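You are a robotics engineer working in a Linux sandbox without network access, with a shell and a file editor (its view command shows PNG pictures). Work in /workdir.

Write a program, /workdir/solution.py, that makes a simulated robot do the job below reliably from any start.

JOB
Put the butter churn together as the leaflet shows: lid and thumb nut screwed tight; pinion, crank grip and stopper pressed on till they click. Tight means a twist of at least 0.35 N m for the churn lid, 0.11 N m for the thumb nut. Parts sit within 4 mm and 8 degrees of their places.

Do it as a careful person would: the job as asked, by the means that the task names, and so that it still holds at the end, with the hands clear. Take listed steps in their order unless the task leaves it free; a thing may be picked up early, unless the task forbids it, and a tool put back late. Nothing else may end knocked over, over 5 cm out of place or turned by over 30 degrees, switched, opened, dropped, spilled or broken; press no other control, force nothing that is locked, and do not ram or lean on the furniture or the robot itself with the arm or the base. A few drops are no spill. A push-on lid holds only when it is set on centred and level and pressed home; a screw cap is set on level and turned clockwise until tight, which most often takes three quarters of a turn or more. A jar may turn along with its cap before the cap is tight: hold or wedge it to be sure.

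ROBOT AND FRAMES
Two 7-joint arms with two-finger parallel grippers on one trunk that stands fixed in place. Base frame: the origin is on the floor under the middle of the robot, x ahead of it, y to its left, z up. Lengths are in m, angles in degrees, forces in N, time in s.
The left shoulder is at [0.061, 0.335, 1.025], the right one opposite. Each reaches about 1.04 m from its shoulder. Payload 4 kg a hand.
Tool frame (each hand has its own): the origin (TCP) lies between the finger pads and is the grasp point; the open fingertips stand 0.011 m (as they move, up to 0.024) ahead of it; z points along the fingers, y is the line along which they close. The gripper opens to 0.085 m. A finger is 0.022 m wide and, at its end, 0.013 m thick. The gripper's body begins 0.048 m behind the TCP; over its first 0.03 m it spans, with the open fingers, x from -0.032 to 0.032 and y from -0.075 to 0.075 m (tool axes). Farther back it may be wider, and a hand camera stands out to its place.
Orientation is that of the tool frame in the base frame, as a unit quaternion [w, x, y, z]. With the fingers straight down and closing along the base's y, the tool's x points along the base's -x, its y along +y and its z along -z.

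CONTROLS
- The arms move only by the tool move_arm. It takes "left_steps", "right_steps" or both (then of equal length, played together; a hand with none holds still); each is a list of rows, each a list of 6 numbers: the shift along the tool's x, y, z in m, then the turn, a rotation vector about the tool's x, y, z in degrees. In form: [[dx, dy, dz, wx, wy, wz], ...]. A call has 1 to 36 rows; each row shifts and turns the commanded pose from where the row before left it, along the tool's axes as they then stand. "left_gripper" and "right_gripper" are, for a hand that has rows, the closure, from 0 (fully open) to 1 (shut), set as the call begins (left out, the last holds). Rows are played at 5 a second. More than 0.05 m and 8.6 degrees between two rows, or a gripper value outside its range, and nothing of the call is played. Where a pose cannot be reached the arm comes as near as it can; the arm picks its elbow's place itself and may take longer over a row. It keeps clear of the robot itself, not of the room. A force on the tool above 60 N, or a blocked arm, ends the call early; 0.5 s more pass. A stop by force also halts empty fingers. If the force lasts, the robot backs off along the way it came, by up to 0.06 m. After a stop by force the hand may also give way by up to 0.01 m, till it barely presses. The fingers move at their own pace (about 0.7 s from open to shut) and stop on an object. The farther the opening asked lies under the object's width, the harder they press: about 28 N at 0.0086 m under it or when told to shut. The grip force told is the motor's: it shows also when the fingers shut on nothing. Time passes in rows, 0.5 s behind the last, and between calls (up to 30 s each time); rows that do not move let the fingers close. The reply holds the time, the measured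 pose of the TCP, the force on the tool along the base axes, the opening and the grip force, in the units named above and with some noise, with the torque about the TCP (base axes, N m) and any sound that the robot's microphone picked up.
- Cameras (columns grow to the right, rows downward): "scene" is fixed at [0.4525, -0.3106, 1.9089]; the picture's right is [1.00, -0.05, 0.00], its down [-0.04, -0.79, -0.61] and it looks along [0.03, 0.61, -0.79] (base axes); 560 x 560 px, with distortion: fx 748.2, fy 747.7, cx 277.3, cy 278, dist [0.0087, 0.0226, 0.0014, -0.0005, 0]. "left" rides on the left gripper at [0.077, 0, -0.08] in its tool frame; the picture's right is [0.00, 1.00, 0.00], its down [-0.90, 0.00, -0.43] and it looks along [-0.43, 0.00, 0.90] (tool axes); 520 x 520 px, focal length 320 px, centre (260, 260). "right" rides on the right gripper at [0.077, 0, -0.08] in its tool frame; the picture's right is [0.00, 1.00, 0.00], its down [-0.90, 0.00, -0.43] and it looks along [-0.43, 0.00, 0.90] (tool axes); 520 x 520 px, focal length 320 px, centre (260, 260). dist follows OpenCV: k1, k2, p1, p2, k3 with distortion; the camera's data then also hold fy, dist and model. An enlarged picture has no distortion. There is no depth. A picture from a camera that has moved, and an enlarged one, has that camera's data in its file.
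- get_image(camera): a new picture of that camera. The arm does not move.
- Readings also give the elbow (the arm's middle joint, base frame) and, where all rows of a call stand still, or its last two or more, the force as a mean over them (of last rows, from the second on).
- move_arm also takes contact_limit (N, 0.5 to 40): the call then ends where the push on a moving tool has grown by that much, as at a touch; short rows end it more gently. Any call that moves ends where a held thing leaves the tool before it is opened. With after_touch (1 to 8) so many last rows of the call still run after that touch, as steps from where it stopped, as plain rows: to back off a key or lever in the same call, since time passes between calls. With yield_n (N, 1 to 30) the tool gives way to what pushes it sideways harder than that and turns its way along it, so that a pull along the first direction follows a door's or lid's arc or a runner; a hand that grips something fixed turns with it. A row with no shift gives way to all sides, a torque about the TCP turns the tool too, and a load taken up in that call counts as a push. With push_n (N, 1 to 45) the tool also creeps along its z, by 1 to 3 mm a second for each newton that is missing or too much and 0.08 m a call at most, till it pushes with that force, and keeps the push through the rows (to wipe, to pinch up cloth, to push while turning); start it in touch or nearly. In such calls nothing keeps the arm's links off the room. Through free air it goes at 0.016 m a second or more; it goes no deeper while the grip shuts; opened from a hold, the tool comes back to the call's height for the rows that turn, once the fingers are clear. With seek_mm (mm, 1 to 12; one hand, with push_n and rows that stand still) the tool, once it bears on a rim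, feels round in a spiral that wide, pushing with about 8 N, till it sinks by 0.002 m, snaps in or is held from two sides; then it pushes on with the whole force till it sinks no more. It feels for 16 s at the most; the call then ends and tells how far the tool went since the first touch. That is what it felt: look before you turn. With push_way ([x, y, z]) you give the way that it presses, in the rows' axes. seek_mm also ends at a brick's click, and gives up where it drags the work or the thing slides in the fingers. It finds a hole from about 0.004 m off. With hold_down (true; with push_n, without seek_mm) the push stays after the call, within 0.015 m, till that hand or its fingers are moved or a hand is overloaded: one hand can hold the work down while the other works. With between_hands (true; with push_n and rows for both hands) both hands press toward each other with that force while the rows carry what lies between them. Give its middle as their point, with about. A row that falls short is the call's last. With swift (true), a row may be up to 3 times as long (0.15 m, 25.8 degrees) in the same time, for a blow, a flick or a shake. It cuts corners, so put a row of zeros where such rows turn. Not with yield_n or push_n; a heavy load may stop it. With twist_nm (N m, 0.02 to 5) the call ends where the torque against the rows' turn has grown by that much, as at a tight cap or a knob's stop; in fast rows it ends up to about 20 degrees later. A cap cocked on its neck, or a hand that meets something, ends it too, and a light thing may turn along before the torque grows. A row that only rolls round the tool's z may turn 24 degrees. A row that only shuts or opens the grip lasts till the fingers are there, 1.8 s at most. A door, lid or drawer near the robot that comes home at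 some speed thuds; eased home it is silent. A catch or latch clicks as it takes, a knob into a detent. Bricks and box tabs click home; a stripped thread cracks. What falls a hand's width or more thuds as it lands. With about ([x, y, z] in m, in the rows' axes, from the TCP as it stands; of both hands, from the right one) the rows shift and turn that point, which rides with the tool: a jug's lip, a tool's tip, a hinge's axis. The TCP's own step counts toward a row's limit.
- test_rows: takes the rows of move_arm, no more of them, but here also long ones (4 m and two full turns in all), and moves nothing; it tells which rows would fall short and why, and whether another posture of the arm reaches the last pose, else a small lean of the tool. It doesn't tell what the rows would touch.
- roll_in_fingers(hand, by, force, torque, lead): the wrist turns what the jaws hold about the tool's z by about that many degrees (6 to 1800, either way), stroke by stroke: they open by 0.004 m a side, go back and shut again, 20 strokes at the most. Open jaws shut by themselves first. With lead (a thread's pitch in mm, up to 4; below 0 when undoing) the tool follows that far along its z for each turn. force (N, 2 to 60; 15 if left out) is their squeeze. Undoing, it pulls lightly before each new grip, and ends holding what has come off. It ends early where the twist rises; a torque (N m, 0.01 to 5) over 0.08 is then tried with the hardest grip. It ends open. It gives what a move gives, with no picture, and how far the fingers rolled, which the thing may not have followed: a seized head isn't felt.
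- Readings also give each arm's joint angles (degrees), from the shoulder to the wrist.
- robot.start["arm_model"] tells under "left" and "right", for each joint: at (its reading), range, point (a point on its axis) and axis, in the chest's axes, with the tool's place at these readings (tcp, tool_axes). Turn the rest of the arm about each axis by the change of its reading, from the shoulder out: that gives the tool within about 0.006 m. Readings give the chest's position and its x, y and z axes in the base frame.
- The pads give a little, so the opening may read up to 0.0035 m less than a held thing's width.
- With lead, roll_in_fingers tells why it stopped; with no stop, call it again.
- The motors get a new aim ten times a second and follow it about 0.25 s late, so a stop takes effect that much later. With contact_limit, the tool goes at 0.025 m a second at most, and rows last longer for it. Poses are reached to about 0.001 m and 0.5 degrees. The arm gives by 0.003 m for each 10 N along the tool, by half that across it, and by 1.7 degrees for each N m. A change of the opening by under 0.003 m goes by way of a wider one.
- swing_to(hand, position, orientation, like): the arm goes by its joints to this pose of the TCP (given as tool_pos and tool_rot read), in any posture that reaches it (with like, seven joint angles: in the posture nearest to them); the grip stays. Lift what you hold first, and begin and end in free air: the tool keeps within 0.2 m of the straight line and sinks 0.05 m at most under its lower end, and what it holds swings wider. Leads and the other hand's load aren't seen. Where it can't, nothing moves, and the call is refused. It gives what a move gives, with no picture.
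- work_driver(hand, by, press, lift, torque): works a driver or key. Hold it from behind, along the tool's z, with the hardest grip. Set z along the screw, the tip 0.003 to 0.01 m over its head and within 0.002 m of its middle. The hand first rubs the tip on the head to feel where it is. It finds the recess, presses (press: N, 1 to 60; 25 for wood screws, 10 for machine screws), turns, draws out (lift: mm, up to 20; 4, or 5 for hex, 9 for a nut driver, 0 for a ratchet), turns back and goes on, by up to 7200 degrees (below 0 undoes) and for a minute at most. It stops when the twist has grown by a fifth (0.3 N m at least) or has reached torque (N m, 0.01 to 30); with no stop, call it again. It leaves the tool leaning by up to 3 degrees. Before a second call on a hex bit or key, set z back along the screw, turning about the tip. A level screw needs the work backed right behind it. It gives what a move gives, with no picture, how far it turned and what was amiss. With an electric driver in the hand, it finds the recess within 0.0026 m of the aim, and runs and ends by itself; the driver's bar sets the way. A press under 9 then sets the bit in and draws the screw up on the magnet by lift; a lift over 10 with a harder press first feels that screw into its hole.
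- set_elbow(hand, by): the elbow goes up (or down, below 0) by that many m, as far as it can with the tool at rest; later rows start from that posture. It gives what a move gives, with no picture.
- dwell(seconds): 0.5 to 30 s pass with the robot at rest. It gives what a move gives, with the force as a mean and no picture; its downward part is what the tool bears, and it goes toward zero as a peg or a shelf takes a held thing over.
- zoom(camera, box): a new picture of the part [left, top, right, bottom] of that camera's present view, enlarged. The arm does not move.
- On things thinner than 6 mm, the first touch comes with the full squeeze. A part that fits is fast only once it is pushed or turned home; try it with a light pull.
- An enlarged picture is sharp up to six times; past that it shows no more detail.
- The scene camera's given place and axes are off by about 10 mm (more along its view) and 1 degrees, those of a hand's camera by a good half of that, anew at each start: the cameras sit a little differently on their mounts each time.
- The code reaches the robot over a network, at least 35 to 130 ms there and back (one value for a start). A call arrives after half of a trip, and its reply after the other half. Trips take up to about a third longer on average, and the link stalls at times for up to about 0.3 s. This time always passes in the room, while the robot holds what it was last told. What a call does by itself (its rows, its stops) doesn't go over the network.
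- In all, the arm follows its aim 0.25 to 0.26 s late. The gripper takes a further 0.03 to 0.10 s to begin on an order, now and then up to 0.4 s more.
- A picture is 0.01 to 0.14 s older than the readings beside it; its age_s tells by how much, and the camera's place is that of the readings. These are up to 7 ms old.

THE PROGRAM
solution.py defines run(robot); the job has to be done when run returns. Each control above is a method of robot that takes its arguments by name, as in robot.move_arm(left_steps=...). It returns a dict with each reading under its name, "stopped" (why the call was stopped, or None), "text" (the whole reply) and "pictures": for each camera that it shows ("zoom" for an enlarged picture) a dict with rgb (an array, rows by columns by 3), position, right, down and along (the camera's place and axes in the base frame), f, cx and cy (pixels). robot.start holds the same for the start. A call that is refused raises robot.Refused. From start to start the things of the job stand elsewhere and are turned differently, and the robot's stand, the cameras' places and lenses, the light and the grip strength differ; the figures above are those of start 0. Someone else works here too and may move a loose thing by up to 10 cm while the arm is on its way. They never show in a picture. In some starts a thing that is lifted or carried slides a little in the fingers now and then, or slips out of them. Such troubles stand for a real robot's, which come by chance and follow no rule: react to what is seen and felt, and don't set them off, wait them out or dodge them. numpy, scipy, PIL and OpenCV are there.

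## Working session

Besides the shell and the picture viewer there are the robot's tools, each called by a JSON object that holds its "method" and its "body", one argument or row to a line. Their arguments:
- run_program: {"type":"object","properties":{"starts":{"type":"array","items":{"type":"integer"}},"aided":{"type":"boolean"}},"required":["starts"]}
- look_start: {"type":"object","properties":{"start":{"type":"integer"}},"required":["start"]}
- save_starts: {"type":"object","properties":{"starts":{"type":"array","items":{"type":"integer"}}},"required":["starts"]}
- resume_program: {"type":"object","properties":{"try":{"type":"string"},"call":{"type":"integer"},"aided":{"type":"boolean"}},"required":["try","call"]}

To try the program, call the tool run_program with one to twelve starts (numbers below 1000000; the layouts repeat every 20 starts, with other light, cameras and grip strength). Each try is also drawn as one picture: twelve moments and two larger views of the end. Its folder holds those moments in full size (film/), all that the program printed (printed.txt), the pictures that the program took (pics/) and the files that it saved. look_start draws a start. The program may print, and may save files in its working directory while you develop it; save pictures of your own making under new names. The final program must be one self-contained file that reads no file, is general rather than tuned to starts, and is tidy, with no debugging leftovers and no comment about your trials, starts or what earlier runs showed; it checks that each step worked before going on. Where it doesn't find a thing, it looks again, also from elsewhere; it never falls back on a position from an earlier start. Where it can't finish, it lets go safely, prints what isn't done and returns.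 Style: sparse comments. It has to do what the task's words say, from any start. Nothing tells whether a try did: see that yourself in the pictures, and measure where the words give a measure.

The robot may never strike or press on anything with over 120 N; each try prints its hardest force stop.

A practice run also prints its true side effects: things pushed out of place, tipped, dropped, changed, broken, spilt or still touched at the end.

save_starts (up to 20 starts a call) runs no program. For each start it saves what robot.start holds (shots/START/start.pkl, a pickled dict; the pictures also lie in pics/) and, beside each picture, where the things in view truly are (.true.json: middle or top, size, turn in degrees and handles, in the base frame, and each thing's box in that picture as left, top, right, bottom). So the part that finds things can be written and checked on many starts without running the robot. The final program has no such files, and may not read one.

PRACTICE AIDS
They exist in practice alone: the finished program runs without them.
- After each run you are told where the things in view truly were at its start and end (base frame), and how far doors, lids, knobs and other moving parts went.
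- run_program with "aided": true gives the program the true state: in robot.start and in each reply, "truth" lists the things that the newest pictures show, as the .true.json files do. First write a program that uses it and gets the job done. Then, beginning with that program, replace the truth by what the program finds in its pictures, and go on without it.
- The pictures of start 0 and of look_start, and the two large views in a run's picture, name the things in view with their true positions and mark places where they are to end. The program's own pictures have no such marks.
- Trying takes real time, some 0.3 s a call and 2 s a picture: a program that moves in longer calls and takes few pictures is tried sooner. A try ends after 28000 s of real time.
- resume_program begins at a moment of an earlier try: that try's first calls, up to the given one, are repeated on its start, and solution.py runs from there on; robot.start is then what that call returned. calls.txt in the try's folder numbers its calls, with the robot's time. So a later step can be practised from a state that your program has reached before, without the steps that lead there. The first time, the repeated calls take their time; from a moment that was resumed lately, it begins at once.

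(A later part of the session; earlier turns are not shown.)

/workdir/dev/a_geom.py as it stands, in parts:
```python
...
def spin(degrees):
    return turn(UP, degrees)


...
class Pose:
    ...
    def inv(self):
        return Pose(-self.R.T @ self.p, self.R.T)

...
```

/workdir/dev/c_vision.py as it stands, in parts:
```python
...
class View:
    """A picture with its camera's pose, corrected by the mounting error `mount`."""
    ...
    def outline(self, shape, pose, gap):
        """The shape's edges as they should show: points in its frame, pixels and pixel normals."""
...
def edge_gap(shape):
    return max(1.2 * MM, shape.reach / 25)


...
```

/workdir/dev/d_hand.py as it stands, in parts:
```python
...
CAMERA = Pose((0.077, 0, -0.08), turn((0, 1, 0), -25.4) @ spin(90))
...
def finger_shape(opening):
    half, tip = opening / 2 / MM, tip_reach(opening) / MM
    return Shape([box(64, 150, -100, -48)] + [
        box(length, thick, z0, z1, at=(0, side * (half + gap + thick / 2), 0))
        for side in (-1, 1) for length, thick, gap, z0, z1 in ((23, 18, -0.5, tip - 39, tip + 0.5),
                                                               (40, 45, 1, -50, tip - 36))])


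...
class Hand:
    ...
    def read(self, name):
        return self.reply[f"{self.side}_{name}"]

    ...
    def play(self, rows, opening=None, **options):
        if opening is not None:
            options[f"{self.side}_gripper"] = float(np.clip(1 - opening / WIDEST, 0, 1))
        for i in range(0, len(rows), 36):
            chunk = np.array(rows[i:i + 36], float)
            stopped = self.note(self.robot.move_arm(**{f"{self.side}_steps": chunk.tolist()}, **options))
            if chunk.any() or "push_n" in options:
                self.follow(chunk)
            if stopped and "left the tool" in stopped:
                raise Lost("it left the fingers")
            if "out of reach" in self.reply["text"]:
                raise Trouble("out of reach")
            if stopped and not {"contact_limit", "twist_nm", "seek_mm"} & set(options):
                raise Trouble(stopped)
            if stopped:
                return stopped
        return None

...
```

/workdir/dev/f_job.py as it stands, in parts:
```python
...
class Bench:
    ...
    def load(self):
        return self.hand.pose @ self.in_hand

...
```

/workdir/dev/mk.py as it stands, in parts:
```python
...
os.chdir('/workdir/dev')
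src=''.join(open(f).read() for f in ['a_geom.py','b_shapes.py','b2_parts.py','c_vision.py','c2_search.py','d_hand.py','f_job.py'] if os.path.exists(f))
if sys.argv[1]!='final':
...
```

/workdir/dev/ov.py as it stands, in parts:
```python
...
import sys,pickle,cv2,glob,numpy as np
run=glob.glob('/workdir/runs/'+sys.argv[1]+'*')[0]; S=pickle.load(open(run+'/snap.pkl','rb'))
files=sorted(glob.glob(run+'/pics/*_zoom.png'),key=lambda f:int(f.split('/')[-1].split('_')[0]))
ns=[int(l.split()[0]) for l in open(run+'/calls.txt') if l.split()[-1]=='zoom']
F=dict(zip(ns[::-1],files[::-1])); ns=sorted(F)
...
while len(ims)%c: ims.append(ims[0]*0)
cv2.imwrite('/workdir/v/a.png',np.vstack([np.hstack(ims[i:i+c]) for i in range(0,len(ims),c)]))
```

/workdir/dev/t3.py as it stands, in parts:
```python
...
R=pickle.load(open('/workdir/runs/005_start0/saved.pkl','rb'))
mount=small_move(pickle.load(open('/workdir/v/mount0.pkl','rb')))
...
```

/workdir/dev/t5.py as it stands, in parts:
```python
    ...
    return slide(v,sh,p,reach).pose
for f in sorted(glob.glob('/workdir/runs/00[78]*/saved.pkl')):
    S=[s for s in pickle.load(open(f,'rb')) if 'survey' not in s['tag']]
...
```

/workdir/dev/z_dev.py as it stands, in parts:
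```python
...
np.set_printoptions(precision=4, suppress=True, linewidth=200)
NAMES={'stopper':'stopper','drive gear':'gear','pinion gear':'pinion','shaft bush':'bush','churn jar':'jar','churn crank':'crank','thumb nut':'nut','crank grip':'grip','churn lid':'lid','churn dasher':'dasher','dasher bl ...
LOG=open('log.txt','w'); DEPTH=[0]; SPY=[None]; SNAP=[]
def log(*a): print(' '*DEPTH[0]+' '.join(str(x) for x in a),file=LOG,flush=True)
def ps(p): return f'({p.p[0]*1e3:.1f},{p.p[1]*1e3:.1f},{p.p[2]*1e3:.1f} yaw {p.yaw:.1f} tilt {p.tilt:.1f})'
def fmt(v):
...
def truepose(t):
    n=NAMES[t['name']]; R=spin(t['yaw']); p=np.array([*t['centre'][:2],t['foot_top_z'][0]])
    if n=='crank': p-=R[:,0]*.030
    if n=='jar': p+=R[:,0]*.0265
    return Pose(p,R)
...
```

```bash
cd /workdir && cat runs/019_start2/log.txt | sed -n '/MARK cal/,$p' | grep -v '^ *>' | grep -v '< sight True' | sed 's/move_arm //; s/steps: //; s/stopped in row/STOP/' | cut -c1-170
```

```text
MARK cal call 22
  #23 t34.6 {10, gripper: 0.647} (475.2,667.1,961.6 yaw -0.0 tilt 0.2) F [-0.4, 0.2, 0.2] Tz -0.02 w 0.0301 q7 -122.3 el [0.3, 0.42, 1.35]
   locate ['dasher'] Fit(476.3,670.5,748.0 yaw 34.8 tilt 0.0) s=0.66
  #25 t36.4 {3} (476.5,670.5,941.3 yaw -0.0 tilt 0.2) F [0.3, -0.2, 0.9] Tz -0.03 w 0.0301 q7 -121.5 el [0.31, 0.42, 1.35]
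  #26 t39.0 {10, contact_limit: 6} (476.6,670.5,901.6 yaw -0.0 tilt 0.2) F [-0.2, -0.2, -0.4] Tz 0.0 w 0.0301 q7 -120.0 el [0.33, 0.42, 1.34]
  #27 t40.1 {1, gripper: 1.0} (476.6,670.2,901.7 yaw 0.0 tilt 0.2) F [0.3, -0.7, -0.7] Tz -0.03 w 0.008 q7 -119.9 el [0.33, 0.42, 1.34]
  #28 t41.7 {5} (476.2,670.9,931.3 yaw -0.0 tilt 0.2) F [1.1, -0.1, -1.5] Tz -0.02 w 0.008 q7 -121.0 el [0.32, 0.42, 1.35]
  < check_grip Fit(476.8,672.9,777.9 yaw 35.0 tilt 0.9) s=0.62 in_hand (0.2,0.1,-154.1 yaw 34.9 tilt 0.6)
 #30 t45.7 {16} (587.0,453.7,1043.7 yaw -25.0 tilt 0.8) F [0.0, 0.1, -0.2] Tz 0.01 w 0.008 q7 -128.9 el [0.3, 0.32, 1.36]
  locate ['jar'] Fit(545.3,475.0,740.0 yaw -54.5 tilt 0.0) s=0.71
 < check_grip Fit(585.9,456.2,889.7 yaw 9.8 tilt 0.2) s=0.61 in_hand (0.2,-0.1,-154.4 yaw 34.8 tilt 0.6)
 #33 t48.2 {6} (545.2,473.2,1041.5 yaw -25.0 tilt 0.6) F [0.0, 0.3, -0.7] Tz -0.01 w 0.008 q7 -125.3 el [0.27, 0.32, 1.39]
 #34 t50.6 {9} (546.4,474.3,951.2 yaw -25.0 tilt 0.6) F [-0.1, -0.1, -0.8] Tz 0.02 w 0.008 q7 -122.8 el [0.3, 0.32, 1.37]
  #35 t53.1 {10} (546.5,474.2,949.3 yaw -25.0 tilt 0.6) F [0.0, 0.0, -1.5] Tz 0.02 w 0.008 q7 -122.7 el [0.3, 0.32, 1.37]
  #36 t54.5 {4} (545.3,474.9,930.5 yaw -24.4 tilt 0.6) F [0.6, 0.0, -0.7] Tz -0.01 w 0.008 q7 -122.3 el [0.3, 0.32, 1.37]
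  #37 t56.9 {9, contact_limit: 6} (545.9,474.3,900.6 yaw -24.4 tilt 0.3) F [-1.1, -1.5, 1.9] Tz 0.01 w 0.008 q7 -121.1 el [0.32, 0.32, 1.36]
  #38 t58.4 {5, push_n: 7.0} (546.1,474.5,900.6 yaw -24.4 tilt 0.4) F [-1.0, -2.3, 7.0] Tz 0.0 w 0.008 q7 -121.1 el [0.32, 0.32, 1.36]
 < slide_on True 
  #39 t59.8 {1, gripper: 0.647} (545.8,474.2,900.6 yaw -24.4 tilt 0.3) F [0.4, -0.3, 0.8] Tz -0.01 w 0.0302 q7 -121.1 el [0.31, 0.32, 1.36]
TRUTH churn jar [0.533, 0.497, 0.802] -62.0 [0.74, 0.865] [0.165, 0.112, 0.125]
TRUTH churn dasher [0.545, 0.473, 0.828] 11.0 [0.747, 0.909] [0.062, 0.062, 0.162]
MARK dasher call 39
  #40 t63.4 {15, gripper: 0.388} (734.6,367.5,840.4 yaw -18.2 tilt 0.2) F [0.3, -0.6, -0.5] Tz 0.04 w 0.0522 q7 -147.0 el [0.43, 0.3, 1.21]
   locate ['lid'] Fit(734.4,370.1,740.1 yaw -18.3 tilt 0.0) s=0.62
  #42 t65.5 {3} (733.8,369.7,823.8 yaw -18.1 tilt 0.2) F [0.6, 0.0, 0.7] Tz 0.03 w 0.0522 q7 -146.4 el [0.44, 0.29, 1.21]
  #43 t68.0 {10, contact_limit: 6} (733.6,370.2,783.5 yaw -18.6 tilt 0.2) F [0.2, 0.4, -0.2] Tz -0.01 w 0.0522 q7 -145.2 el [0.44, 0.29, 1.19]
  #44 t69.2 {1, gripper: 1.0} (733.5,370.0,785.2 yaw -18.6 tilt 0.2) F [0.1, -1.0, 0.0] Tz -0.02 w 0.0299 q7 -145.2 el [0.45, 0.29, 1.19]
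  #45 t70.8 {5} (733.9,370.6,813.8 yaw -18.6 tilt 0.2) F [0.3, -0.3, -1.7] Tz -0.03 w 0.0299 q7 -145.8 el [0.44, 0.29, 1.2]
  < check_grip Fit(735.0,371.9,769.4 yaw -18.6 tilt 0.0) s=0.64 in_hand (1.1,0.3,-45.2 yaw 0.1 tilt 0.2)
 #47 t74.6 {15} (590.4,410.6,979.3 yaw -54.4 tilt 0.3) F [0.4, -0.1, -1.8] Tz 0.04 w 0.0299 q7 -105.0 el [0.3, 0.31, 1.37]
  locate ['jar'] Fit(545.4,474.5,740.1 yaw -46.4 tilt 0.0) s=0.62
 < shaft_tip [0.546  0.4745 0.9086] 
 < check_grip Fit(591.5,411.0,934.5 yaw -54.1 tilt 0.1) s=0.63 in_hand (1.1,0.3,-45.3 yaw 0.3 tilt 0.4)
 #51 t79.7 {7} (543.2,475.2,980.6 yaw -46.7 tilt 0.3) F [0.7, -0.3, -1.6] Tz 0.02 w 0.0299 q7 -103.6 el [0.28, 0.33, 1.38]
 #52 t82.9 {13, contact_limit: 6} (544.8,475.4,929.7 yaw -46.7 tilt 0.3) F [-0.4, -0.7, -2.2] Tz 0.01 w 0.0299 q7 -102.0 el [0.3, 0.33, 1.37]
  #53 t84.9 {7} (543.8,475.2,940.4 yaw -46.7 tilt 0.3) F [-0.6, -0.2, -1.3] Tz -0.04 w 0.0299 q7 -102.3 el [0.29, 0.33, 1.38]
  #54 t86.2 {4} (544.0,475.0,921.1 yaw -46.7 tilt 0.3) F [-0.1, 0.4, -1.7] Tz -0.02 w 0.0299 q7 -101.7 el [0.3, 0.33, 1.37]
  #55 t88.1 {7, contact_limit: 6} (544.2,474.6,902.9 yaw -46.7 tilt 0.3) F [-0.3, -0.7, -3.1] Tz -0.03 w 0.0299 q7 -101.0 el [0.31, 0.33, 1.37] STOP 7 (left hand): the fo
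  #56 t89.7 {5, push_n: 7.0} (544.2,474.6,902.9 yaw -46.7 tilt 0.3) F [-1.6, -0.8, 4.2] Tz -0.04 w 0.0299 q7 -100.9 el [0.31, 0.33, 1.37]
 < slide_on True 
  #57 t95.7 {27, push_n: 14.0, twist_nm: 0.17} (546.3,471.0,899.6 yaw 101.2 tilt 0.2) F [-5.5, -2.0, 11.3] Tz 0.11 w 0.0299 q7 80.6 el [0.27, 0.47, 1.36]
   #58 t97.5 {1, gripper: 0.459} (546.3,471.0,899.7 yaw 101.2 tilt 0.2) F [-0.3, -1.1, 0.2] Tz 0.0 w 0.0462 q7 80.6 el [0.27, 0.47, 1.36]
  #59 t99.0 {5} (546.6,473.1,977.2 yaw 101.2 tilt 0.2) F [0.2, -0.8, -0.2] Tz 0.0 w 0.0462 q7 83.2 el [0.25, 0.46, 1.38]
  #60 t104.8 {26} (544.8,475.2,984.6 yaw -79.0 tilt 0.4) F [-0.1, 0.1, 1.0] Tz 0.03 w 0.0462 q7 -76.9 el [0.27, 0.36, 1.39]
  #61 t105.7 set_elbow {hand: left, by: 0.15} (544.9,475.2,984.6 yaw -79.0 tilt 0.4) F [-0.5, -1.4, 0.6] Tz 0.01 w 0.0462 q7 -76.9 el [0.27, 0.36, 1.39] left hand out of 
  #62 t107.4 {6} (545.5,472.6,929.0 yaw -78.7 tilt 0.2) F [0.0, 0.0, -0.3] Tz 0.01 w 0.0462 q7 -77.3 el [0.28, 0.37, 1.38]
  #63 t109.6 {8, contact_limit: 6} (545.3,473.3,898.4 yaw -78.7 tilt 0.2) F [0.2, 0.0, -0.3] Tz -0.04 w 0.0462 q7 -76.6 el [0.3, 0.37, 1.37]
  #64 t110.7 {1, gripper: 1.0} (545.3,473.4,898.7 yaw -78.7 tilt 0.2) F [-0.1, 0.1, 0.4] Tz -0.01 w 0.0299 q7 -76.6 el [0.3, 0.37, 1.37]
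  #65 t115.5 {23, push_n: 14.0, twist_nm: 0.17} (546.7,473.7,894.1 yaw 143.0 tilt 0.1) F [0.8, 1.8, 1.7] Tz -0.06 w 0.0291 q7 42.3 el [0.27, 0.46, 1.36] STOP 20 (left han
  #66 t117.3 {6, push_n: 25.0} (547.1,473.6,894.0 yaw 139.4 tilt 0.2) F [-4.7, 0.0, 25.2] Tz 0.37 w 0.0286 q7 45.3 el [0.28, 0.46, 1.36]
  #67 t119.0 {6, push_n: 25.0} (547.1,473.5,893.9 yaw 134.9 tilt 0.2) F [-4.5, 0.2, 25.3] Tz 0.47 w 0.0286 q7 49.2 el [0.27, 0.46, 1.36]
  #68 t120.8 {6, push_n: 25.0} (547.2,473.4,893.8 yaw 130.6 tilt 0.2) F [-4.6, 0.6, 25.6] Tz 0.54 w 0.0286 q7 52.8 el [0.27, 0.47, 1.36]
   #69 t122.6 {1, gripper: 0.459} (547.3,473.3,893.7 yaw 130.7 tilt 0.1) F [-0.3, -0.4, 0.4] Tz 0.0 w 0.0456 q7 52.8 el [0.27, 0.46, 1.36]
  #70 t130.1 {34} (545.8,474.3,987.2 yaw -47.0 tilt 0.1) F [-0.1, -0.3, 0.5] Tz -0.01 w 0.0456 q7 -108.1 el [0.27, 0.35, 1.39]
  #71 t130.9 set_elbow {hand: left, by: 0.15} (545.7,474.4,987.1 yaw -47.0 tilt 0.1) F [0.0, 0.5, -1.3] Tz -0.04 w 0.0456 q7 -108.1 el [0.27, 0.35, 1.39] left hand out of
   locate ['lid'] Fit(546.3,476.3,853.1 yaw -34.6 tilt 0.0) s=0.59
TRUTH churn jar [0.532, 0.497, 0.802] -58.0 [0.74, 0.865] [0.165, 0.112, 0.125]
TRUTH churn lid [0.547, 0.474, 0.896] -35.0 [0.853, 0.938] [0.102, 0.102, 0.085]
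MARK lid call 72
  #73 t136.6 {14, gripper: 0.426} (375.1,424.0,836.3 yaw -19.9 tilt 0.1) F [-1.0, 0.1, -0.4] Tz -0.01 w 0.0485 q7 -125.4 el [0.23, 0.33, 1.41]
   locate ['bush'] Fit(375.7,424.4,740.0 yaw 69.0 tilt 0.0) s=0.80
  #75 t138.1 {3} (375.6,424.1,816.4 yaw -19.8 tilt 0.1) F [-1.1, -0.9, -0.2] Tz 0.0 w 0.0485 q7 -123.1 el [0.25, 0.34, 1.4]
  #76 t140.6 {10, contact_limit: 6} (375.7,424.2,776.1 yaw -19.9 tilt 0.1) F [-0.9, 0.7, -0.9] Tz 0.0 w 0.0485 q7 -118.6 el [0.29, 0.35, 1.38]
  #77 t141.8 {1, gripper: 1.0} (375.8,424.2,776.1 yaw -19.9 tilt 0.1) F [0.7, 0.1, 0.0] Tz 0.03 w 0.0268 q7 -118.6 el [0.29, 0.35, 1.38]
  #78 t143.4 {5} (375.3,424.0,806.2 yaw -19.9 tilt 0.1) F [0.2, -0.7, -0.1] Tz 0.02 w 0.0268 q7 -123.1 el [0.26, 0.34, 1.4]
  < check_grip Fit(375.5,425.8,770.4 yaw 69.1 tilt 0.3) s=0.84 in_hand (0.2,0.4,-36.1 yaw 88.9 tilt 0.3)
 #80 t147.7 {17} (582.6,450.8,999.2 yaw -33.5 tilt 0.2) F [-0.4, -0.4, 0.1] Tz -0.01 w 0.0268 q7 -123.3 el [0.3, 0.33, 1.37]
  locate ['lid'] Fit(546.9,475.8,853.1 yaw -34.9 tilt 0.0) s=0.59
 < shaft_tip [0.5474 0.4758 0.9085] 
 < check_grip Fit(583.1,452.6,963.6 yaw 55.5 tilt 0.5) s=0.89 in_hand (0.4,0.4,-36.2 yaw 88.9 tilt 0.4)
  #84 t153.5 {7} (546.7,475.2,969.3 yaw -34.0 tilt 0.3) F [-1.1, 0.2, -0.5] Tz -0.02 w 0.0268 q7 -118.4 el [0.28, 0.34, 1.38]
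  #85 t154.9 {4} (547.2,474.7,951.0 yaw -34.0 tilt 0.3) F [0.1, 0.1, -0.4] Tz 0.04 w 0.0268 q7 -118.0 el [0.29, 0.34, 1.38]
  #86 t157.8 {12, contact_limit: 6} (547.3,475.0,909.3 yaw -34.0 tilt 0.2) F [-1.5, -1.5, 3.7] Tz -0.02 w 0.0268 q7 -117.3 el [0.3, 0.35, 1.37]
  #87 t159.4 {5, push_n: 7.0} (547.2,475.0,909.3 yaw -34.0 tilt 0.1) F [-1.6, -3.2, 7.8] Tz -0.02 w 0.0268 q7 -117.3 el [0.3, 0.35, 1.37]
 < slide_on True 
  #88 t160.8 {1, gripper: 0.544} (547.1,475.0,909.3 yaw -34.0 tilt 0.1) F [0.3, -0.3, 0.1] Tz -0.01 w 0.0387 q7 -117.3 el [0.3, 0.35, 1.37]
 #89 t162.6 {6} (547.3,475.6,966.6 yaw -34.0 tilt 0.1) F [0.3, -0.4, 0.6] Tz -0.02 w 0.0387 q7 -118.6 el [0.28, 0.34, 1.38]
 < sight_in_place Fit(546.9,477.0,874.5 yaw 55.0 tilt 0.3) s=0.91 
TRUTH churn jar [0.532, 0.497, 0.802] -58.0 [0.74, 0.865] [0.165, 0.112, 0.125]
TRUTH shaft bush [0.547, 0.475, 0.883] 55.0 [0.873, 0.893] [0.027, 0.026, 0.02]
MARK bush call 90
  #91 t166.7 {13, gripper: 0.521} (351.6,526.4,834.0 yaw -9.9 tilt 0.1) F [1.1, 0.3, -0.5] Tz 0.0 w 0.0414 q7 -113.8 el [0.24, 0.38, 1.4]
   locate ['pinion'] Fit(352.3,525.7,740.0 yaw 44.0 tilt 0.0) s=0.81
  #93 t168.4 {3} (351.7,526.4,813.5 yaw -9.9 tilt 0.0) F [0.4, 0.1, -0.1] Tz 0.02 w 0.0414 q7 -111.4 el [0.26, 0.39, 1.39]
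  #94 t171.2 {11, contact_limit: 6} (352.0,526.0,773.9 yaw -9.9 tilt 0.0) F [0.9, 0.6, 0.5] Tz -0.02 w 0.0414 q7 -107.4 el [0.29, 0.41, 1.37]
  #95 t172.4 {1, gripper: 1.0} (352.1,526.0,774.0 yaw -9.9 tilt 0.1) F [-0.1, 0.6, 0.6] Tz -0.01 w 0.0188 q7 -107.4 el [0.29, 0.41, 1.37]
  #96 t173.9 {5} (352.8,526.0,804.1 yaw -9.9 tilt 0.0) F [0.3, -0.3, -0.5] Tz 0.02 w 0.0188 q7 -110.4 el [0.27, 0.4, 1.38]
  < check_grip Fit(353.3,528.0,770.6 yaw 44.2 tilt 0.2) s=0.84 in_hand (0.6,0.4,-34.1 yaw 54.1 tilt 0.5)
 #98 t178.7 {19} (589.3,459.4,996.3 yaw -19.0 tilt 0.3) F [0.5, -0.1, -1.3] Tz 0.01 w 0.0188 q7 -135.4 el [0.31, 0.33, 1.37]
  locate ['lid'] Fit(547.1,476.3,853.1 yaw -34.9 tilt 0.0) s=0.59
 < check_grip Fit(590.1,461.0,962.2 yaw 35.1 tilt 0.1) s=0.84 in_hand (0.7,0.3,-34.3 yaw 54.1 tilt 0.6)
  #101 t181.7 {7} (545.4,476.2,968.2 yaw -19.0 tilt 0.6) F [-0.6, 0.1, -0.6] Tz -0.02 w 0.0188 q7 -131.6 el [0.28, 0.33, 1.38]
  #102 t183.1 {4} (546.0,475.5,949.7 yaw -19.0 tilt 0.6) F [-0.1, 0.0, -0.8] Tz 0.05 w 0.0188 q7 -131.1 el [0.29, 0.33, 1.38]
  #103 t185.2 {8, contact_limit: 6} (546.4,475.9,927.9 yaw -19.1 tilt 0.7) F [-0.8, -1.2, 2.7] Tz 0.01 w 0.0188 q7 -130.2 el [0.3, 0.33, 1.37] heard: snap
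  #104 t186.8 {5, push_n: 7.0} (546.6,475.9,927.9 yaw -19.0 tilt 0.7) F [-0.1, -0.7, 5.9] Tz 0.0 w 0.0188 q7 -130.2 el [0.3, 0.33, 1.37]
 < slide_on True 
  #105 t188.2 {1, gripper: 0.639} (546.4,475.9,927.9 yaw -19.0 tilt 0.6) F [-0.9, 1.0, 0.2] Tz -0.01 w 0.0315 q7 -130.3 el [0.3, 0.33, 1.37]
 #106 t189.9 {6} (545.9,476.2,985.7 yaw -19.0 tilt 0.6) F [0.2, 0.0, 0.0] Tz -0.01 w 0.0315 q7 -131.8 el [0.28, 0.33, 1.39]
 < sight_in_place Fit(547.5,476.5,894.4 yaw 34.8 tilt 0.3) s=0.82 
TRUTH churn jar [0.532, 0.497, 0.802] -58.0 [0.74, 0.865] [0.165, 0.112, 0.125]
TRUTH pinion gear [0.547, 0.475, 0.904] 34.0 [0.894, 0.914] [0.019, 0.019, 0.02]
MARK pinion call 107
  #108 t195.1 {16, gripper: 0.482} (304.6,640.4,835.1 yaw 9.8 tilt 0.0) F [-0.2, -0.1, 0.7] Tz 0.0 w 0.0438 q7 -111.5 el [0.26, 0.44, 1.38]
   locate ['gear'] Fit(305.2,640.8,740.0 yaw 48.8 tilt 0.0) s=0.85
  #110 t196.8 {3} (304.9,640.9,814.7 yaw 9.8 tilt 0.1) F [-0.6, 0.4, 0.2] Tz 0.02 w 0.0438 q7 -109.4 el [0.27, 0.45, 1.37]
  #111 t199.4 {10, contact_limit: 6} (305.3,640.9,774.5 yaw 10.3 tilt 0.2) F [0.3, 0.4, 0.8] Tz 0.02 w 0.0438 q7 -106.9 el [0.28, 0.48, 1.35]
  #112 t200.6 {1, gripper: 1.0} (305.3,640.9,774.7 yaw 10.3 tilt 0.2) F [-0.5, 0.3, 0.3] Tz 0.01 w 0.0212 q7 -106.9 el [0.28, 0.48, 1.35]
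  #113 t202.1 {5} (305.2,640.7,804.9 yaw 10.3 tilt 0.0) F [0.5, 0.1, -0.5] Tz 0.01 w 0.0212 q7 -109.5 el [0.27, 0.46, 1.37]
  < check_grip Fit(305.1,642.5,770.2 yaw 47.9 tilt 0.2) s=0.87 in_hand (-0.1,0.5,-35.3 yaw 37.6 tilt 0.3)
 #115 t207.6 {22} (618.2,437.2,998.4 yaw -23.0 tilt 0.1) F [-0.1, -0.3, -0.4] Tz -0.01 w 0.0212 q7 -135.1 el [0.33, 0.33, 1.35]
  locate ['lid'] Fit(546.2,476.4,853.1 yaw -34.7 tilt 0.0) s=0.62
 < check_grip Fit(618.6,438.8,963.4 yaw 14.7 tilt 0.3) s=0.87 in_hand (0.1,0.5,-35.5 yaw 37.6 tilt 0.1)
  #118 t210.6 {6} (576.1,455.6,998.7 yaw -23.0 tilt 0.1) F [0.3, 0.5, -1.0] Tz 0.0 w 0.0212 q7 -131.7 el [0.29, 0.33, 1.37]
  #119 t212.0 {4} (576.9,455.8,979.5 yaw -23.0 tilt 0.1) F [-0.4, -0.6, -0.5] Tz 0.01 w 0.0212 q7 -131.2 el [0.3, 0.33, 1.37]
  #120 t215.1 {13, contact_limit: 6} (576.5,454.5,928.2 yaw -23.0 tilt 0.3) F [3.8, -2.2, 2.3] Tz 0.0 w 0.0212 q7 -129.8 el [0.31, 0.33, 1.36]
  #121 t216.7 {5, push_n: 7.0} (576.5,454.5,928.2 yaw -23.0 tilt 0.3) F [1.1, -2.2, 6.6] Tz 0.01 w 0.0212 q7 -129.8 el [0.32, 0.33, 1.36]
 < slide_on True 
  #122 t218.1 {1, gripper: 0.6} (576.5,454.5,928.1 yaw -23.0 tilt 0.2) F [-0.3, 0.4, 0.5] Tz -0.02 w 0.0343 q7 -129.9 el [0.31, 0.33, 1.36]
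 #123 t219.9 {6} (575.5,454.7,983.9 yaw -23.0 tilt 0.3) F [0.2, 0.0, -0.6] Tz -0.01 w 0.0343 q7 -131.2 el [0.3, 0.33, 1.37]
 < sight_in_place Fit(576.6,456.2,893.2 yaw 14.5 tilt 0.2) s=0.89 
TRUTH churn jar [0.532, 0.497, 0.802] -57.0 [0.74, 0.865] [0.165, 0.112, 0.125]
TRUTH drive gear [0.576, 0.455, 0.906] 15.0 [0.894, 0.918] [0.05, 0.05, 0.025]
MARK gear call 124
  #125 t224.2 {16, gripper: 0.576} (520.6,317.8,825.8 yaw -17.6 tilt 0.3) F [0.3, 0.6, 1.2] Tz 0.02 w 0.0363 q7 -144.8 el [0.31, 0.26, 1.36]
   locate ['crank'] Fit(498.6,324.8,740.0 yaw -17.6 tilt 0.0) s=0.68
  #127 t226.0 {3} (522.0,317.0,806.2 yaw -17.6 tilt 0.3) F [0.1, 0.0, -0.8] Tz 0.03 w 0.0363 q7 -143.9 el [0.32, 0.25, 1.35]
  #128 t228.8 {11, contact_limit: 6} (522.1,316.8,766.3 yaw -17.6 tilt 0.3) F [0.5, -0.2, 0.7] Tz 0.0 w 0.0363 q7 -142.9 el [0.34, 0.26, 1.33]
  #129 t229.9 {1, gripper: 1.0} (522.1,316.8,766.4 yaw -17.6 tilt 0.3) F [0.0, -0.8, 0.4] Tz 0.03 w 0.014 q7 -142.9 el [0.34, 0.26, 1.33]
  #130 t231.5 {5} (522.1,317.6,797.1 yaw -17.6 tilt 0.3) F [-0.6, 0.3, -0.6] Tz 0.03 w 0.014 q7 -144.1 el [0.32, 0.26, 1.34]
  < check_grip Fit(498.9,326.8,771.1 yaw -17.6 tilt 0.2) s=0.67 in_hand (-24.4,0.5,-26.6 yaw -0.0 tilt 0.2)
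 #132 t235.4 {15} (632.1,415.8,989.5 yaw -34.7 tilt 0.2) F [-0.3, -0.3, 0.5] Tz -0.01 w 0.014 q7 -126.9 el [0.33, 0.32, 1.34]
  locate ['lid'] Fit(546.7,476.6,853.1 yaw -34.7 tilt 0.0) s=0.68
 < check_grip Fit(612.4,431.2,963.1 yaw -34.7 tilt 0.4) s=0.69 in_hand (-24.3,0.5,-26.9 yaw -0.0 tilt 0.3)
  #135 t238.2 {6} (595.6,441.7,989.9 yaw -34.7 tilt 0.2) F [0.2, -0.2, -0.7] Tz 0.02 w 0.014 q7 -123.0 el [0.31, 0.33, 1.36]
  #136 t239.5 {4} (596.6,441.6,971.2 yaw -34.7 tilt 0.2) F [1.3, 0.3, -0.3] Tz -0.01 w 0.014 q7 -122.6 el [0.31, 0.33, 1.36]
  #137 t241.7 {8, contact_limit: 6} (596.4,440.4,944.9 yaw -34.7 tilt 0.4) F [2.1, -2.8, 1.7] Tz 0.06 w 0.014 q7 -122.4 el [0.32, 0.33, 1.36]
  #138 t243.2 {5, push_n: 7.0} (596.5,440.5,944.9 yaw -34.7 tilt 0.4) F [0.1, -2.8, 6.8] Tz 0.01 w 0.014 q7 -122.4 el [0.32, 0.33, 1.36]
 < slide_on True 
  #139 t245.0 {1, gripper: 0.694} (596.5,440.5,944.8 yaw -34.7 tilt 0.5) F [0.3, 0.4, -0.7] Tz 0.0 w 0.0259 q7 -122.5 el [0.32, 0.33, 1.35]
 #140 t246.8 {6} (596.1,441.3,1001.4 yaw -34.7 tilt 0.4) F [0.1, 0.3, 0.2] Tz 0.01 w 0.0259 q7 -123.4 el [0.31, 0.33, 1.37]
 < sight_in_place Fit(576.1,456.1,920.0 yaw -34.2 tilt 6.0) s=0.71 
TRUTH churn jar [0.532, 0.497, 0.802] -57.0 [0.74, 0.865] [0.165, 0.112, 0.125]
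TRUTH churn crank [0.602, 0.437, 0.932] -34.0 [0.912, 0.953] [0.082, 0.022, 0.032]
MARK crank call 141
  #142 t252.4 {14, gripper: 0.415} (621.6,347.3,834.9 yaw -30.1 tilt 16.0) F [0.4, 0.6, 0.0] Tz -0.03 w 0.0498 q7 -141.7 el [0.41, 0.25, 1.25]
   locate ['nut'] Fit(601.5,358.4,740.0 yaw 57.3 tilt 0.0) s=0.77
  #144 t254.0 {3} (617.0,349.7,814.3 yaw -30.1 tilt 15.9) F [-0.3, 0.4, -0.6] Tz 0.0 w 0.0498 q7 -141.3 el [0.41, 0.25, 1.24]
  #145 t256.8 {11, contact_limit: 6} (606.4,355.6,775.0 yaw -30.1 tilt 16.0) F [-0.3, -0.3, 0.0] Tz 0.0 w 0.0498 q7 -140.5 el [0.42, 0.25, 1.24]
  #146 t257.9 {1, gripper: 1.0} (607.0,355.5,774.6 yaw -30.2 tilt 16.1) F [0.7, -0.2, 0.2] Tz 0.01 w 0.0003 q7 -140.4 el [0.42, 0.25, 1.23]
  #147 t259.1 {1, gripper: 0.439} (607.0,355.4,774.8 yaw -30.2 tilt 16.1) F [0.0, 0.1, 0.2] Tz -0.01 w 0.0476 q7 -140.4 el [0.42, 0.25, 1.23]
 ! pick Trouble('the fingers missed it')
! fit Trouble('the fingers missed it')
#148 t260.4 {4} (607.0,355.5,824.5 yaw -30.2 tilt 16.1) F [-0.3, 0.0, 0.5] Tz 0.0 w 0.0476 q7 -140.3 el [0.4, 0.25, 1.26]
  #149 t263.8 {11, gripper: 0.415} (622.1,347.1,834.3 yaw -29.9 tilt 16.0) F [-0.2, 0.5, 0.1] Tz -0.02 w 0.0499 q7 -141.4 el [0.41, 0.25, 1.25]
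   locate ['nut'] Fit(596.8,351.2,740.0 yaw 49.0 tilt 0.0) s=0.06
  < sight False 
 ! pick Trouble('it is not where it was')
! fit Trouble('it is not where it was')
#151 t265.7 {4} (621.7,348.0,884.8 yaw -29.9 tilt 15.9) F [0.0, 0.5, -0.7] Tz -0.01 w 0.0499 q7 -141.3 el [0.4, 0.26, 1.26]
 TRUTH thumb nut [0.666, 0.417, 0.751] 59.0 [0.74, 0.762] [0.028, 0.028, 0.022]
  #153 t274.3 {36, gripper: 0.415} (668.9,319.6,925.4 yaw 122.1 tilt 29.5) F [-1.0, -0.4, 0.3] Tz 0.0 w 0.0499 q7 51.7 el [0.44, 0.26, 1.18]
  #154 t276.4 {8, gripper: 0.415} (683.3,369.9,834.7 yaw 110.1 tilt 32.0) F [0.2, 0.3, 0.1] Tz 0.01 w 0.0499 q7 57.1 el [0.45, 0.27, 1.18]
   locate ['nut'] Fit(664.6,418.8,740.0 yaw 59.0 tilt 0.0) s=0.86
  #156 t278.2 {3} (677.8,383.7,814.3 yaw 109.9 tilt 32.0) F [-0.7, -0.5, 0.1] Tz 0.0 w 0.0499 q7 56.1 el [0.44, 0.28, 1.19]
  #157 t281.1 {12, contact_limit: 6} (669.6,407.1,774.1 yaw 109.9 tilt 32.1) F [0.1, 0.0, 0.0] Tz -0.05 w 0.0499 q7 54.4 el [0.45, 0.28, 1.18]
  #158 t282.3 {1, gripper: 1.0} (669.6,407.1,774.1 yaw 109.9 tilt 32.1) F [-0.3, -0.4, 0.2] Tz 0.01 w 0.0271 q7 54.4 el [0.45, 0.28, 1.18]
  #159 t283.9 {5} (669.1,407.1,804.4 yaw 109.8 tilt 32.1) F [0.6, 0.1, 0.3] Tz 0.0 w 0.0271 q7 55.7 el [0.44, 0.29, 1.2]
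  < check_grip Fit(664.7,419.2,771.0 yaw 59.5 tilt 0.6) s=0.92 in_hand (-8.7,0.4,-35.1 yaw -54.7 tilt 32.1)
  #161 t287.7 {36} (635.5,325.5,968.5 yaw 130.8 tilt 31.9) F [0.1, -0.1, 0.1] Tz -0.01 w 0.0271 q7 50.7 el [0.43, 0.24, 1.2] left hand out of reach, approached as far as 
 ! put_down Trouble('out of reach')
! fit Trouble('out of reach')
#162 t288.6 {4} (634.3,326.2,974.1 yaw 130.8 tilt 31.8) F [0.0, 0.1, 0.0] Tz -0.03 w 0.0271 q7 50.9 el [0.43, 0.24, 1.21] left hand out of reach, approached as far as the
```

```bash
cd /workdir
cat > dev/off.py <<'E'
import pickle,sys,time,os,glob,json
for f in ['a_geom','b_shapes','b2_parts','c_vision','c2_search','d_hand','f_job']:
    if os.path.exists(f'/workdir/dev/{f}.py'): exec(compile(open(f'/workdir/dev/{f}.py').read(),f,'exec'))
np.set_printoptions(precision=4, suppress=True, linewidth=160)
NAMES={'stopper':'stopper','drive gear':'gear','pinion gear':'pinion','shaft bush':'bush','churn jar':'jar','churn crank':'crank','thumb nut':'nut','crank grip':'grip','churn lid':'lid','churn dasher':'dasher','dasher block':'block'}
def ps(p): return f'({p.p[0]*1e3:.1f},{p.p[1]*1e3:.1f},{p.p[2]*1e3:.1f} yaw {p.yaw:.1f} tilt {p.tilt:.1f})'
def draw(view,items,k=1,text=''):
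    im=cv2.resize(view.rgb[:,:,::-1].astype('uint8'),None,fx=k,fy=k).copy()
    for shape,pose in items:
        P,U,N=view.outline(shape,pose,edge_gap(shape))
        for u in U: cv2.circle(im,tuple(((u+.5)*k-.5).round().astype(int)),1,(0,255,0),-1)
    cv2.putText(im,text,(5,22),0,0.7,(0,0,255),2)
    return im
def sheet(ims,path='/workdir/v/a.png',cols=4,size=None):
    ims=[cv2.resize(i,(size,size),interpolation=cv2.INTER_AREA) if size else i for i in ims]
    while len(ims)%cols: ims.append(ims[0]*0)
    cv2.imwrite(path,np.vstack([np.hstack(ims[i:i+cols]) for i in range(0,len(ims),cols)]))
def truepose(t):
    n=NAMES[t['name']]; R=spin(t['yaw']); p=np.array([*t['centre'][:2],t['foot_top_z'][0]])
    if n=='crank': p-=R[:,0]*.030
    if n=='jar': p+=R[:,0]*.0265
    return Pose(p,R)
class Run:
    def __init__(s,tag):
        s.dir=glob.glob('/workdir/runs/'+tag+'*')[0]; s.S=pickle.load(open(s.dir+'/snap.pkl','rb'))
        files=sorted(glob.glob(s.dir+'/pics/*_zoom.png'),key=lambda f:int(f.split('/')[-1].split('_')[0]))
        ns=[int(l.split()[0]) for l in open(s.dir+'/calls.txt') if l.split()[-1]=='zoom']
        s.F=dict(zip(ns[::-1],files[::-1]))
        c=glob.glob(s.dir+'/state_cal.json'); s.mount=Pose(*json.load(open(c[0]))['mount']) if c else Pose()
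    def fits(s,name):
        last={}
        for x in s.S:
            if x['name']==name and (x['n'] not in last or x['score']>last[x['n']]['score']-0.05): last[x['n']]=x
        return last
    def view(s,n,opening=None):
        d=json.load(open(s.F[n][:-3]+'json')); d['rgb']=cv2.imread(s.F[n])[:,:,::-1]
        v=View(d,s.mount); v.tool=v.told@CAMERA.inv(); v.n=n
        o=[x['opening'] for x in s.S if x['n']==n]
        v.screens=[(finger_shape(opening or (o[0] if o else 0.085)),v.tool)]
        return v
def survey(tag):
    d=glob.glob('/workdir/runs/'+tag+'*')[0]
    return pickle.load(open(d+'/saved.pkl','rb')), pickle.load(open(d+'/mount.pkl','rb'))
E
cat dev/t5.py | head -20; cat dev/t3.py
```

```text
exec(open('/workdir/dev/off.py').read())
import glob
SH={n:make(n,G0[n]) for n in G0}
def start(v,sh,p,reach):
    return slide(v,sh,p,reach).pose
for f in sorted(glob.glob('/workdir/runs/00[78]*/saved.pkl')):
    S=[s for s in pickle.load(open(f,'rb')) if 'survey' not in s['tag']]
    M=[]
    for s in S:
        n=NAMES[s['tag']]; sh=SH[n]; v=View(s); tp=truepose(s['truth'][s['tag']])
        if n=='gear': tp=max((slide(v,sh,tp@Pose(R=spin(y)),.015) for y in np.arange(0,13,2.3)),key=lambda f:f.score).pose
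        g=refine([v],sh,start(v,sh,tp,.015),(3,3,3,0,0,5 if sh.period else 0)); M.append([n,g,truepose(s['truth'][s['tag']]),v])
    ns=sorted({m[0] for m in M})
    for it in range(3):
        def res(x,each=False):
            out=[]
            for n,g,tp,v in M:
                k=ns.index(n); v,P,U,N,w=g.matches[0]; v.pose=v.told@small_move(x[:6]); d=x[7+2*k:9+2*k]
                X=Pose(tp.p+[*d,x[6]],g.pose.R)(P)
                out.append(((v.project(X)-U)*N).sum(1)*w/v.scale(tp.p)/2e-4)
exec(open('/workdir/dev/off.py').read())
S=pickle.load(open('/workdir/runs/004_start0/saved.pkl','rb'))
R=pickle.load(open('/workdir/runs/005_start0/saved.pkl','rb'))
mount=small_move(pickle.load(open('/workdir/v/mount0.pkl','rb')))
TOP=dict(stopper=.028,gear=.025,pinion=.02,bush=.02,crank=.016,nut=.022,lid=.036,dasher=.165)
def esc(v,sh,pose,w):
    P,U,N=v.outline(sh,pose,edge_gap(sh)); sp=max(w*MM*v.scale(pose(sh.middle)),1.0)
    o,wt=v.match(U,N,max(sp,1.5)); return np.mean(wt*np.exp(-.5*(o/sp)**2))
def start(v,sh,p,reach,axes=None,full=False):
    ys=[0] if sh.period in(0,360) else np.arange(0,sh.period,min(sh.period/6,5))
    return max((slide(v,sh,p@Pose(R=spin(y)),reach,axes) for y in ys),key=lambda f:f.score).pose
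for n in sys.argv[1:]:
    g=dict(G0[n]); sh=make(n,g); groups=[]
    tag=[k for k in NAMES if NAMES[k]==n][0]
    vs=[View(s,mount) for s in S if s['tag']==(tag if n!='block' else 'churn dasher')]
    p=start(vs[0],sh,truepose(S[0]['truth'][tag]),.004)
    groups.append([vs,p,(2,2,.01,0.01,0.01,5 if sh.period else 0)])
    for s in R:
        if n in TOP and s['tag'] in(tag+' side',tag+' under'):
            v=View(s); tool=Pose(*s['left']); p=tool@Pose([-0.0 if n!='crank' else .03,0,.013+TOP[n]-(.008 if n=='dasher' else 0)],np.diag([-1,1,-1]))
            p=start(v,sh,p,.014,v.pose.R); groups.append([[v],p,(5,5,5,2,2,5 if sh.period else 0)])
    for it in range(4):
        for G in groups: G[1]=refine(G[0],sh,G[1],G[2]).pose
        for k in g:
            if k in('H','HP') and n not in('lid','crank') or k=='HP': continue
            sc=.1 if k in('foot','crest') else 1
            ds=np.array([-2,-1.4,-.9,-.5,0,.5,.9,1.4,2] if it==0 else [-.6,-.3,-.15,0,.15,.3,.6] if it<3 else [-.1,0,.1])*sc*(2 if n in('dasher','jar','block','grip') and it<2 else 1)
            sco=[]
            for d in ds:
                try: s2=make(n,{**g,k:g[k]+d}); sco.append(sum(esc(v,s2,G[1],.5 if it==0 else .25) for G in groups for v in G[0])-1e-3*abs(d))
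                except Exception as e: sco.append(-1)
            g[k]=round(float(g[k]+ds[np.argmax(sco)]),2)
        sh=make(n,g)
    fs=[refine(G[0],sh,G[1],G[2]) for G in groups]
    print(f' {n}=dict('+','.join(f'{k}={v}' for k,v in g.items())+'),  #',[round(f.score,2) for f in fs],flush=True)
    ims=[draw(v,[(sh,f.pose)]) for G,f in zip(groups,fs) for v in G[0]]
    sheet(ims,f'/workdir/v/g_{n}.png',4)
```

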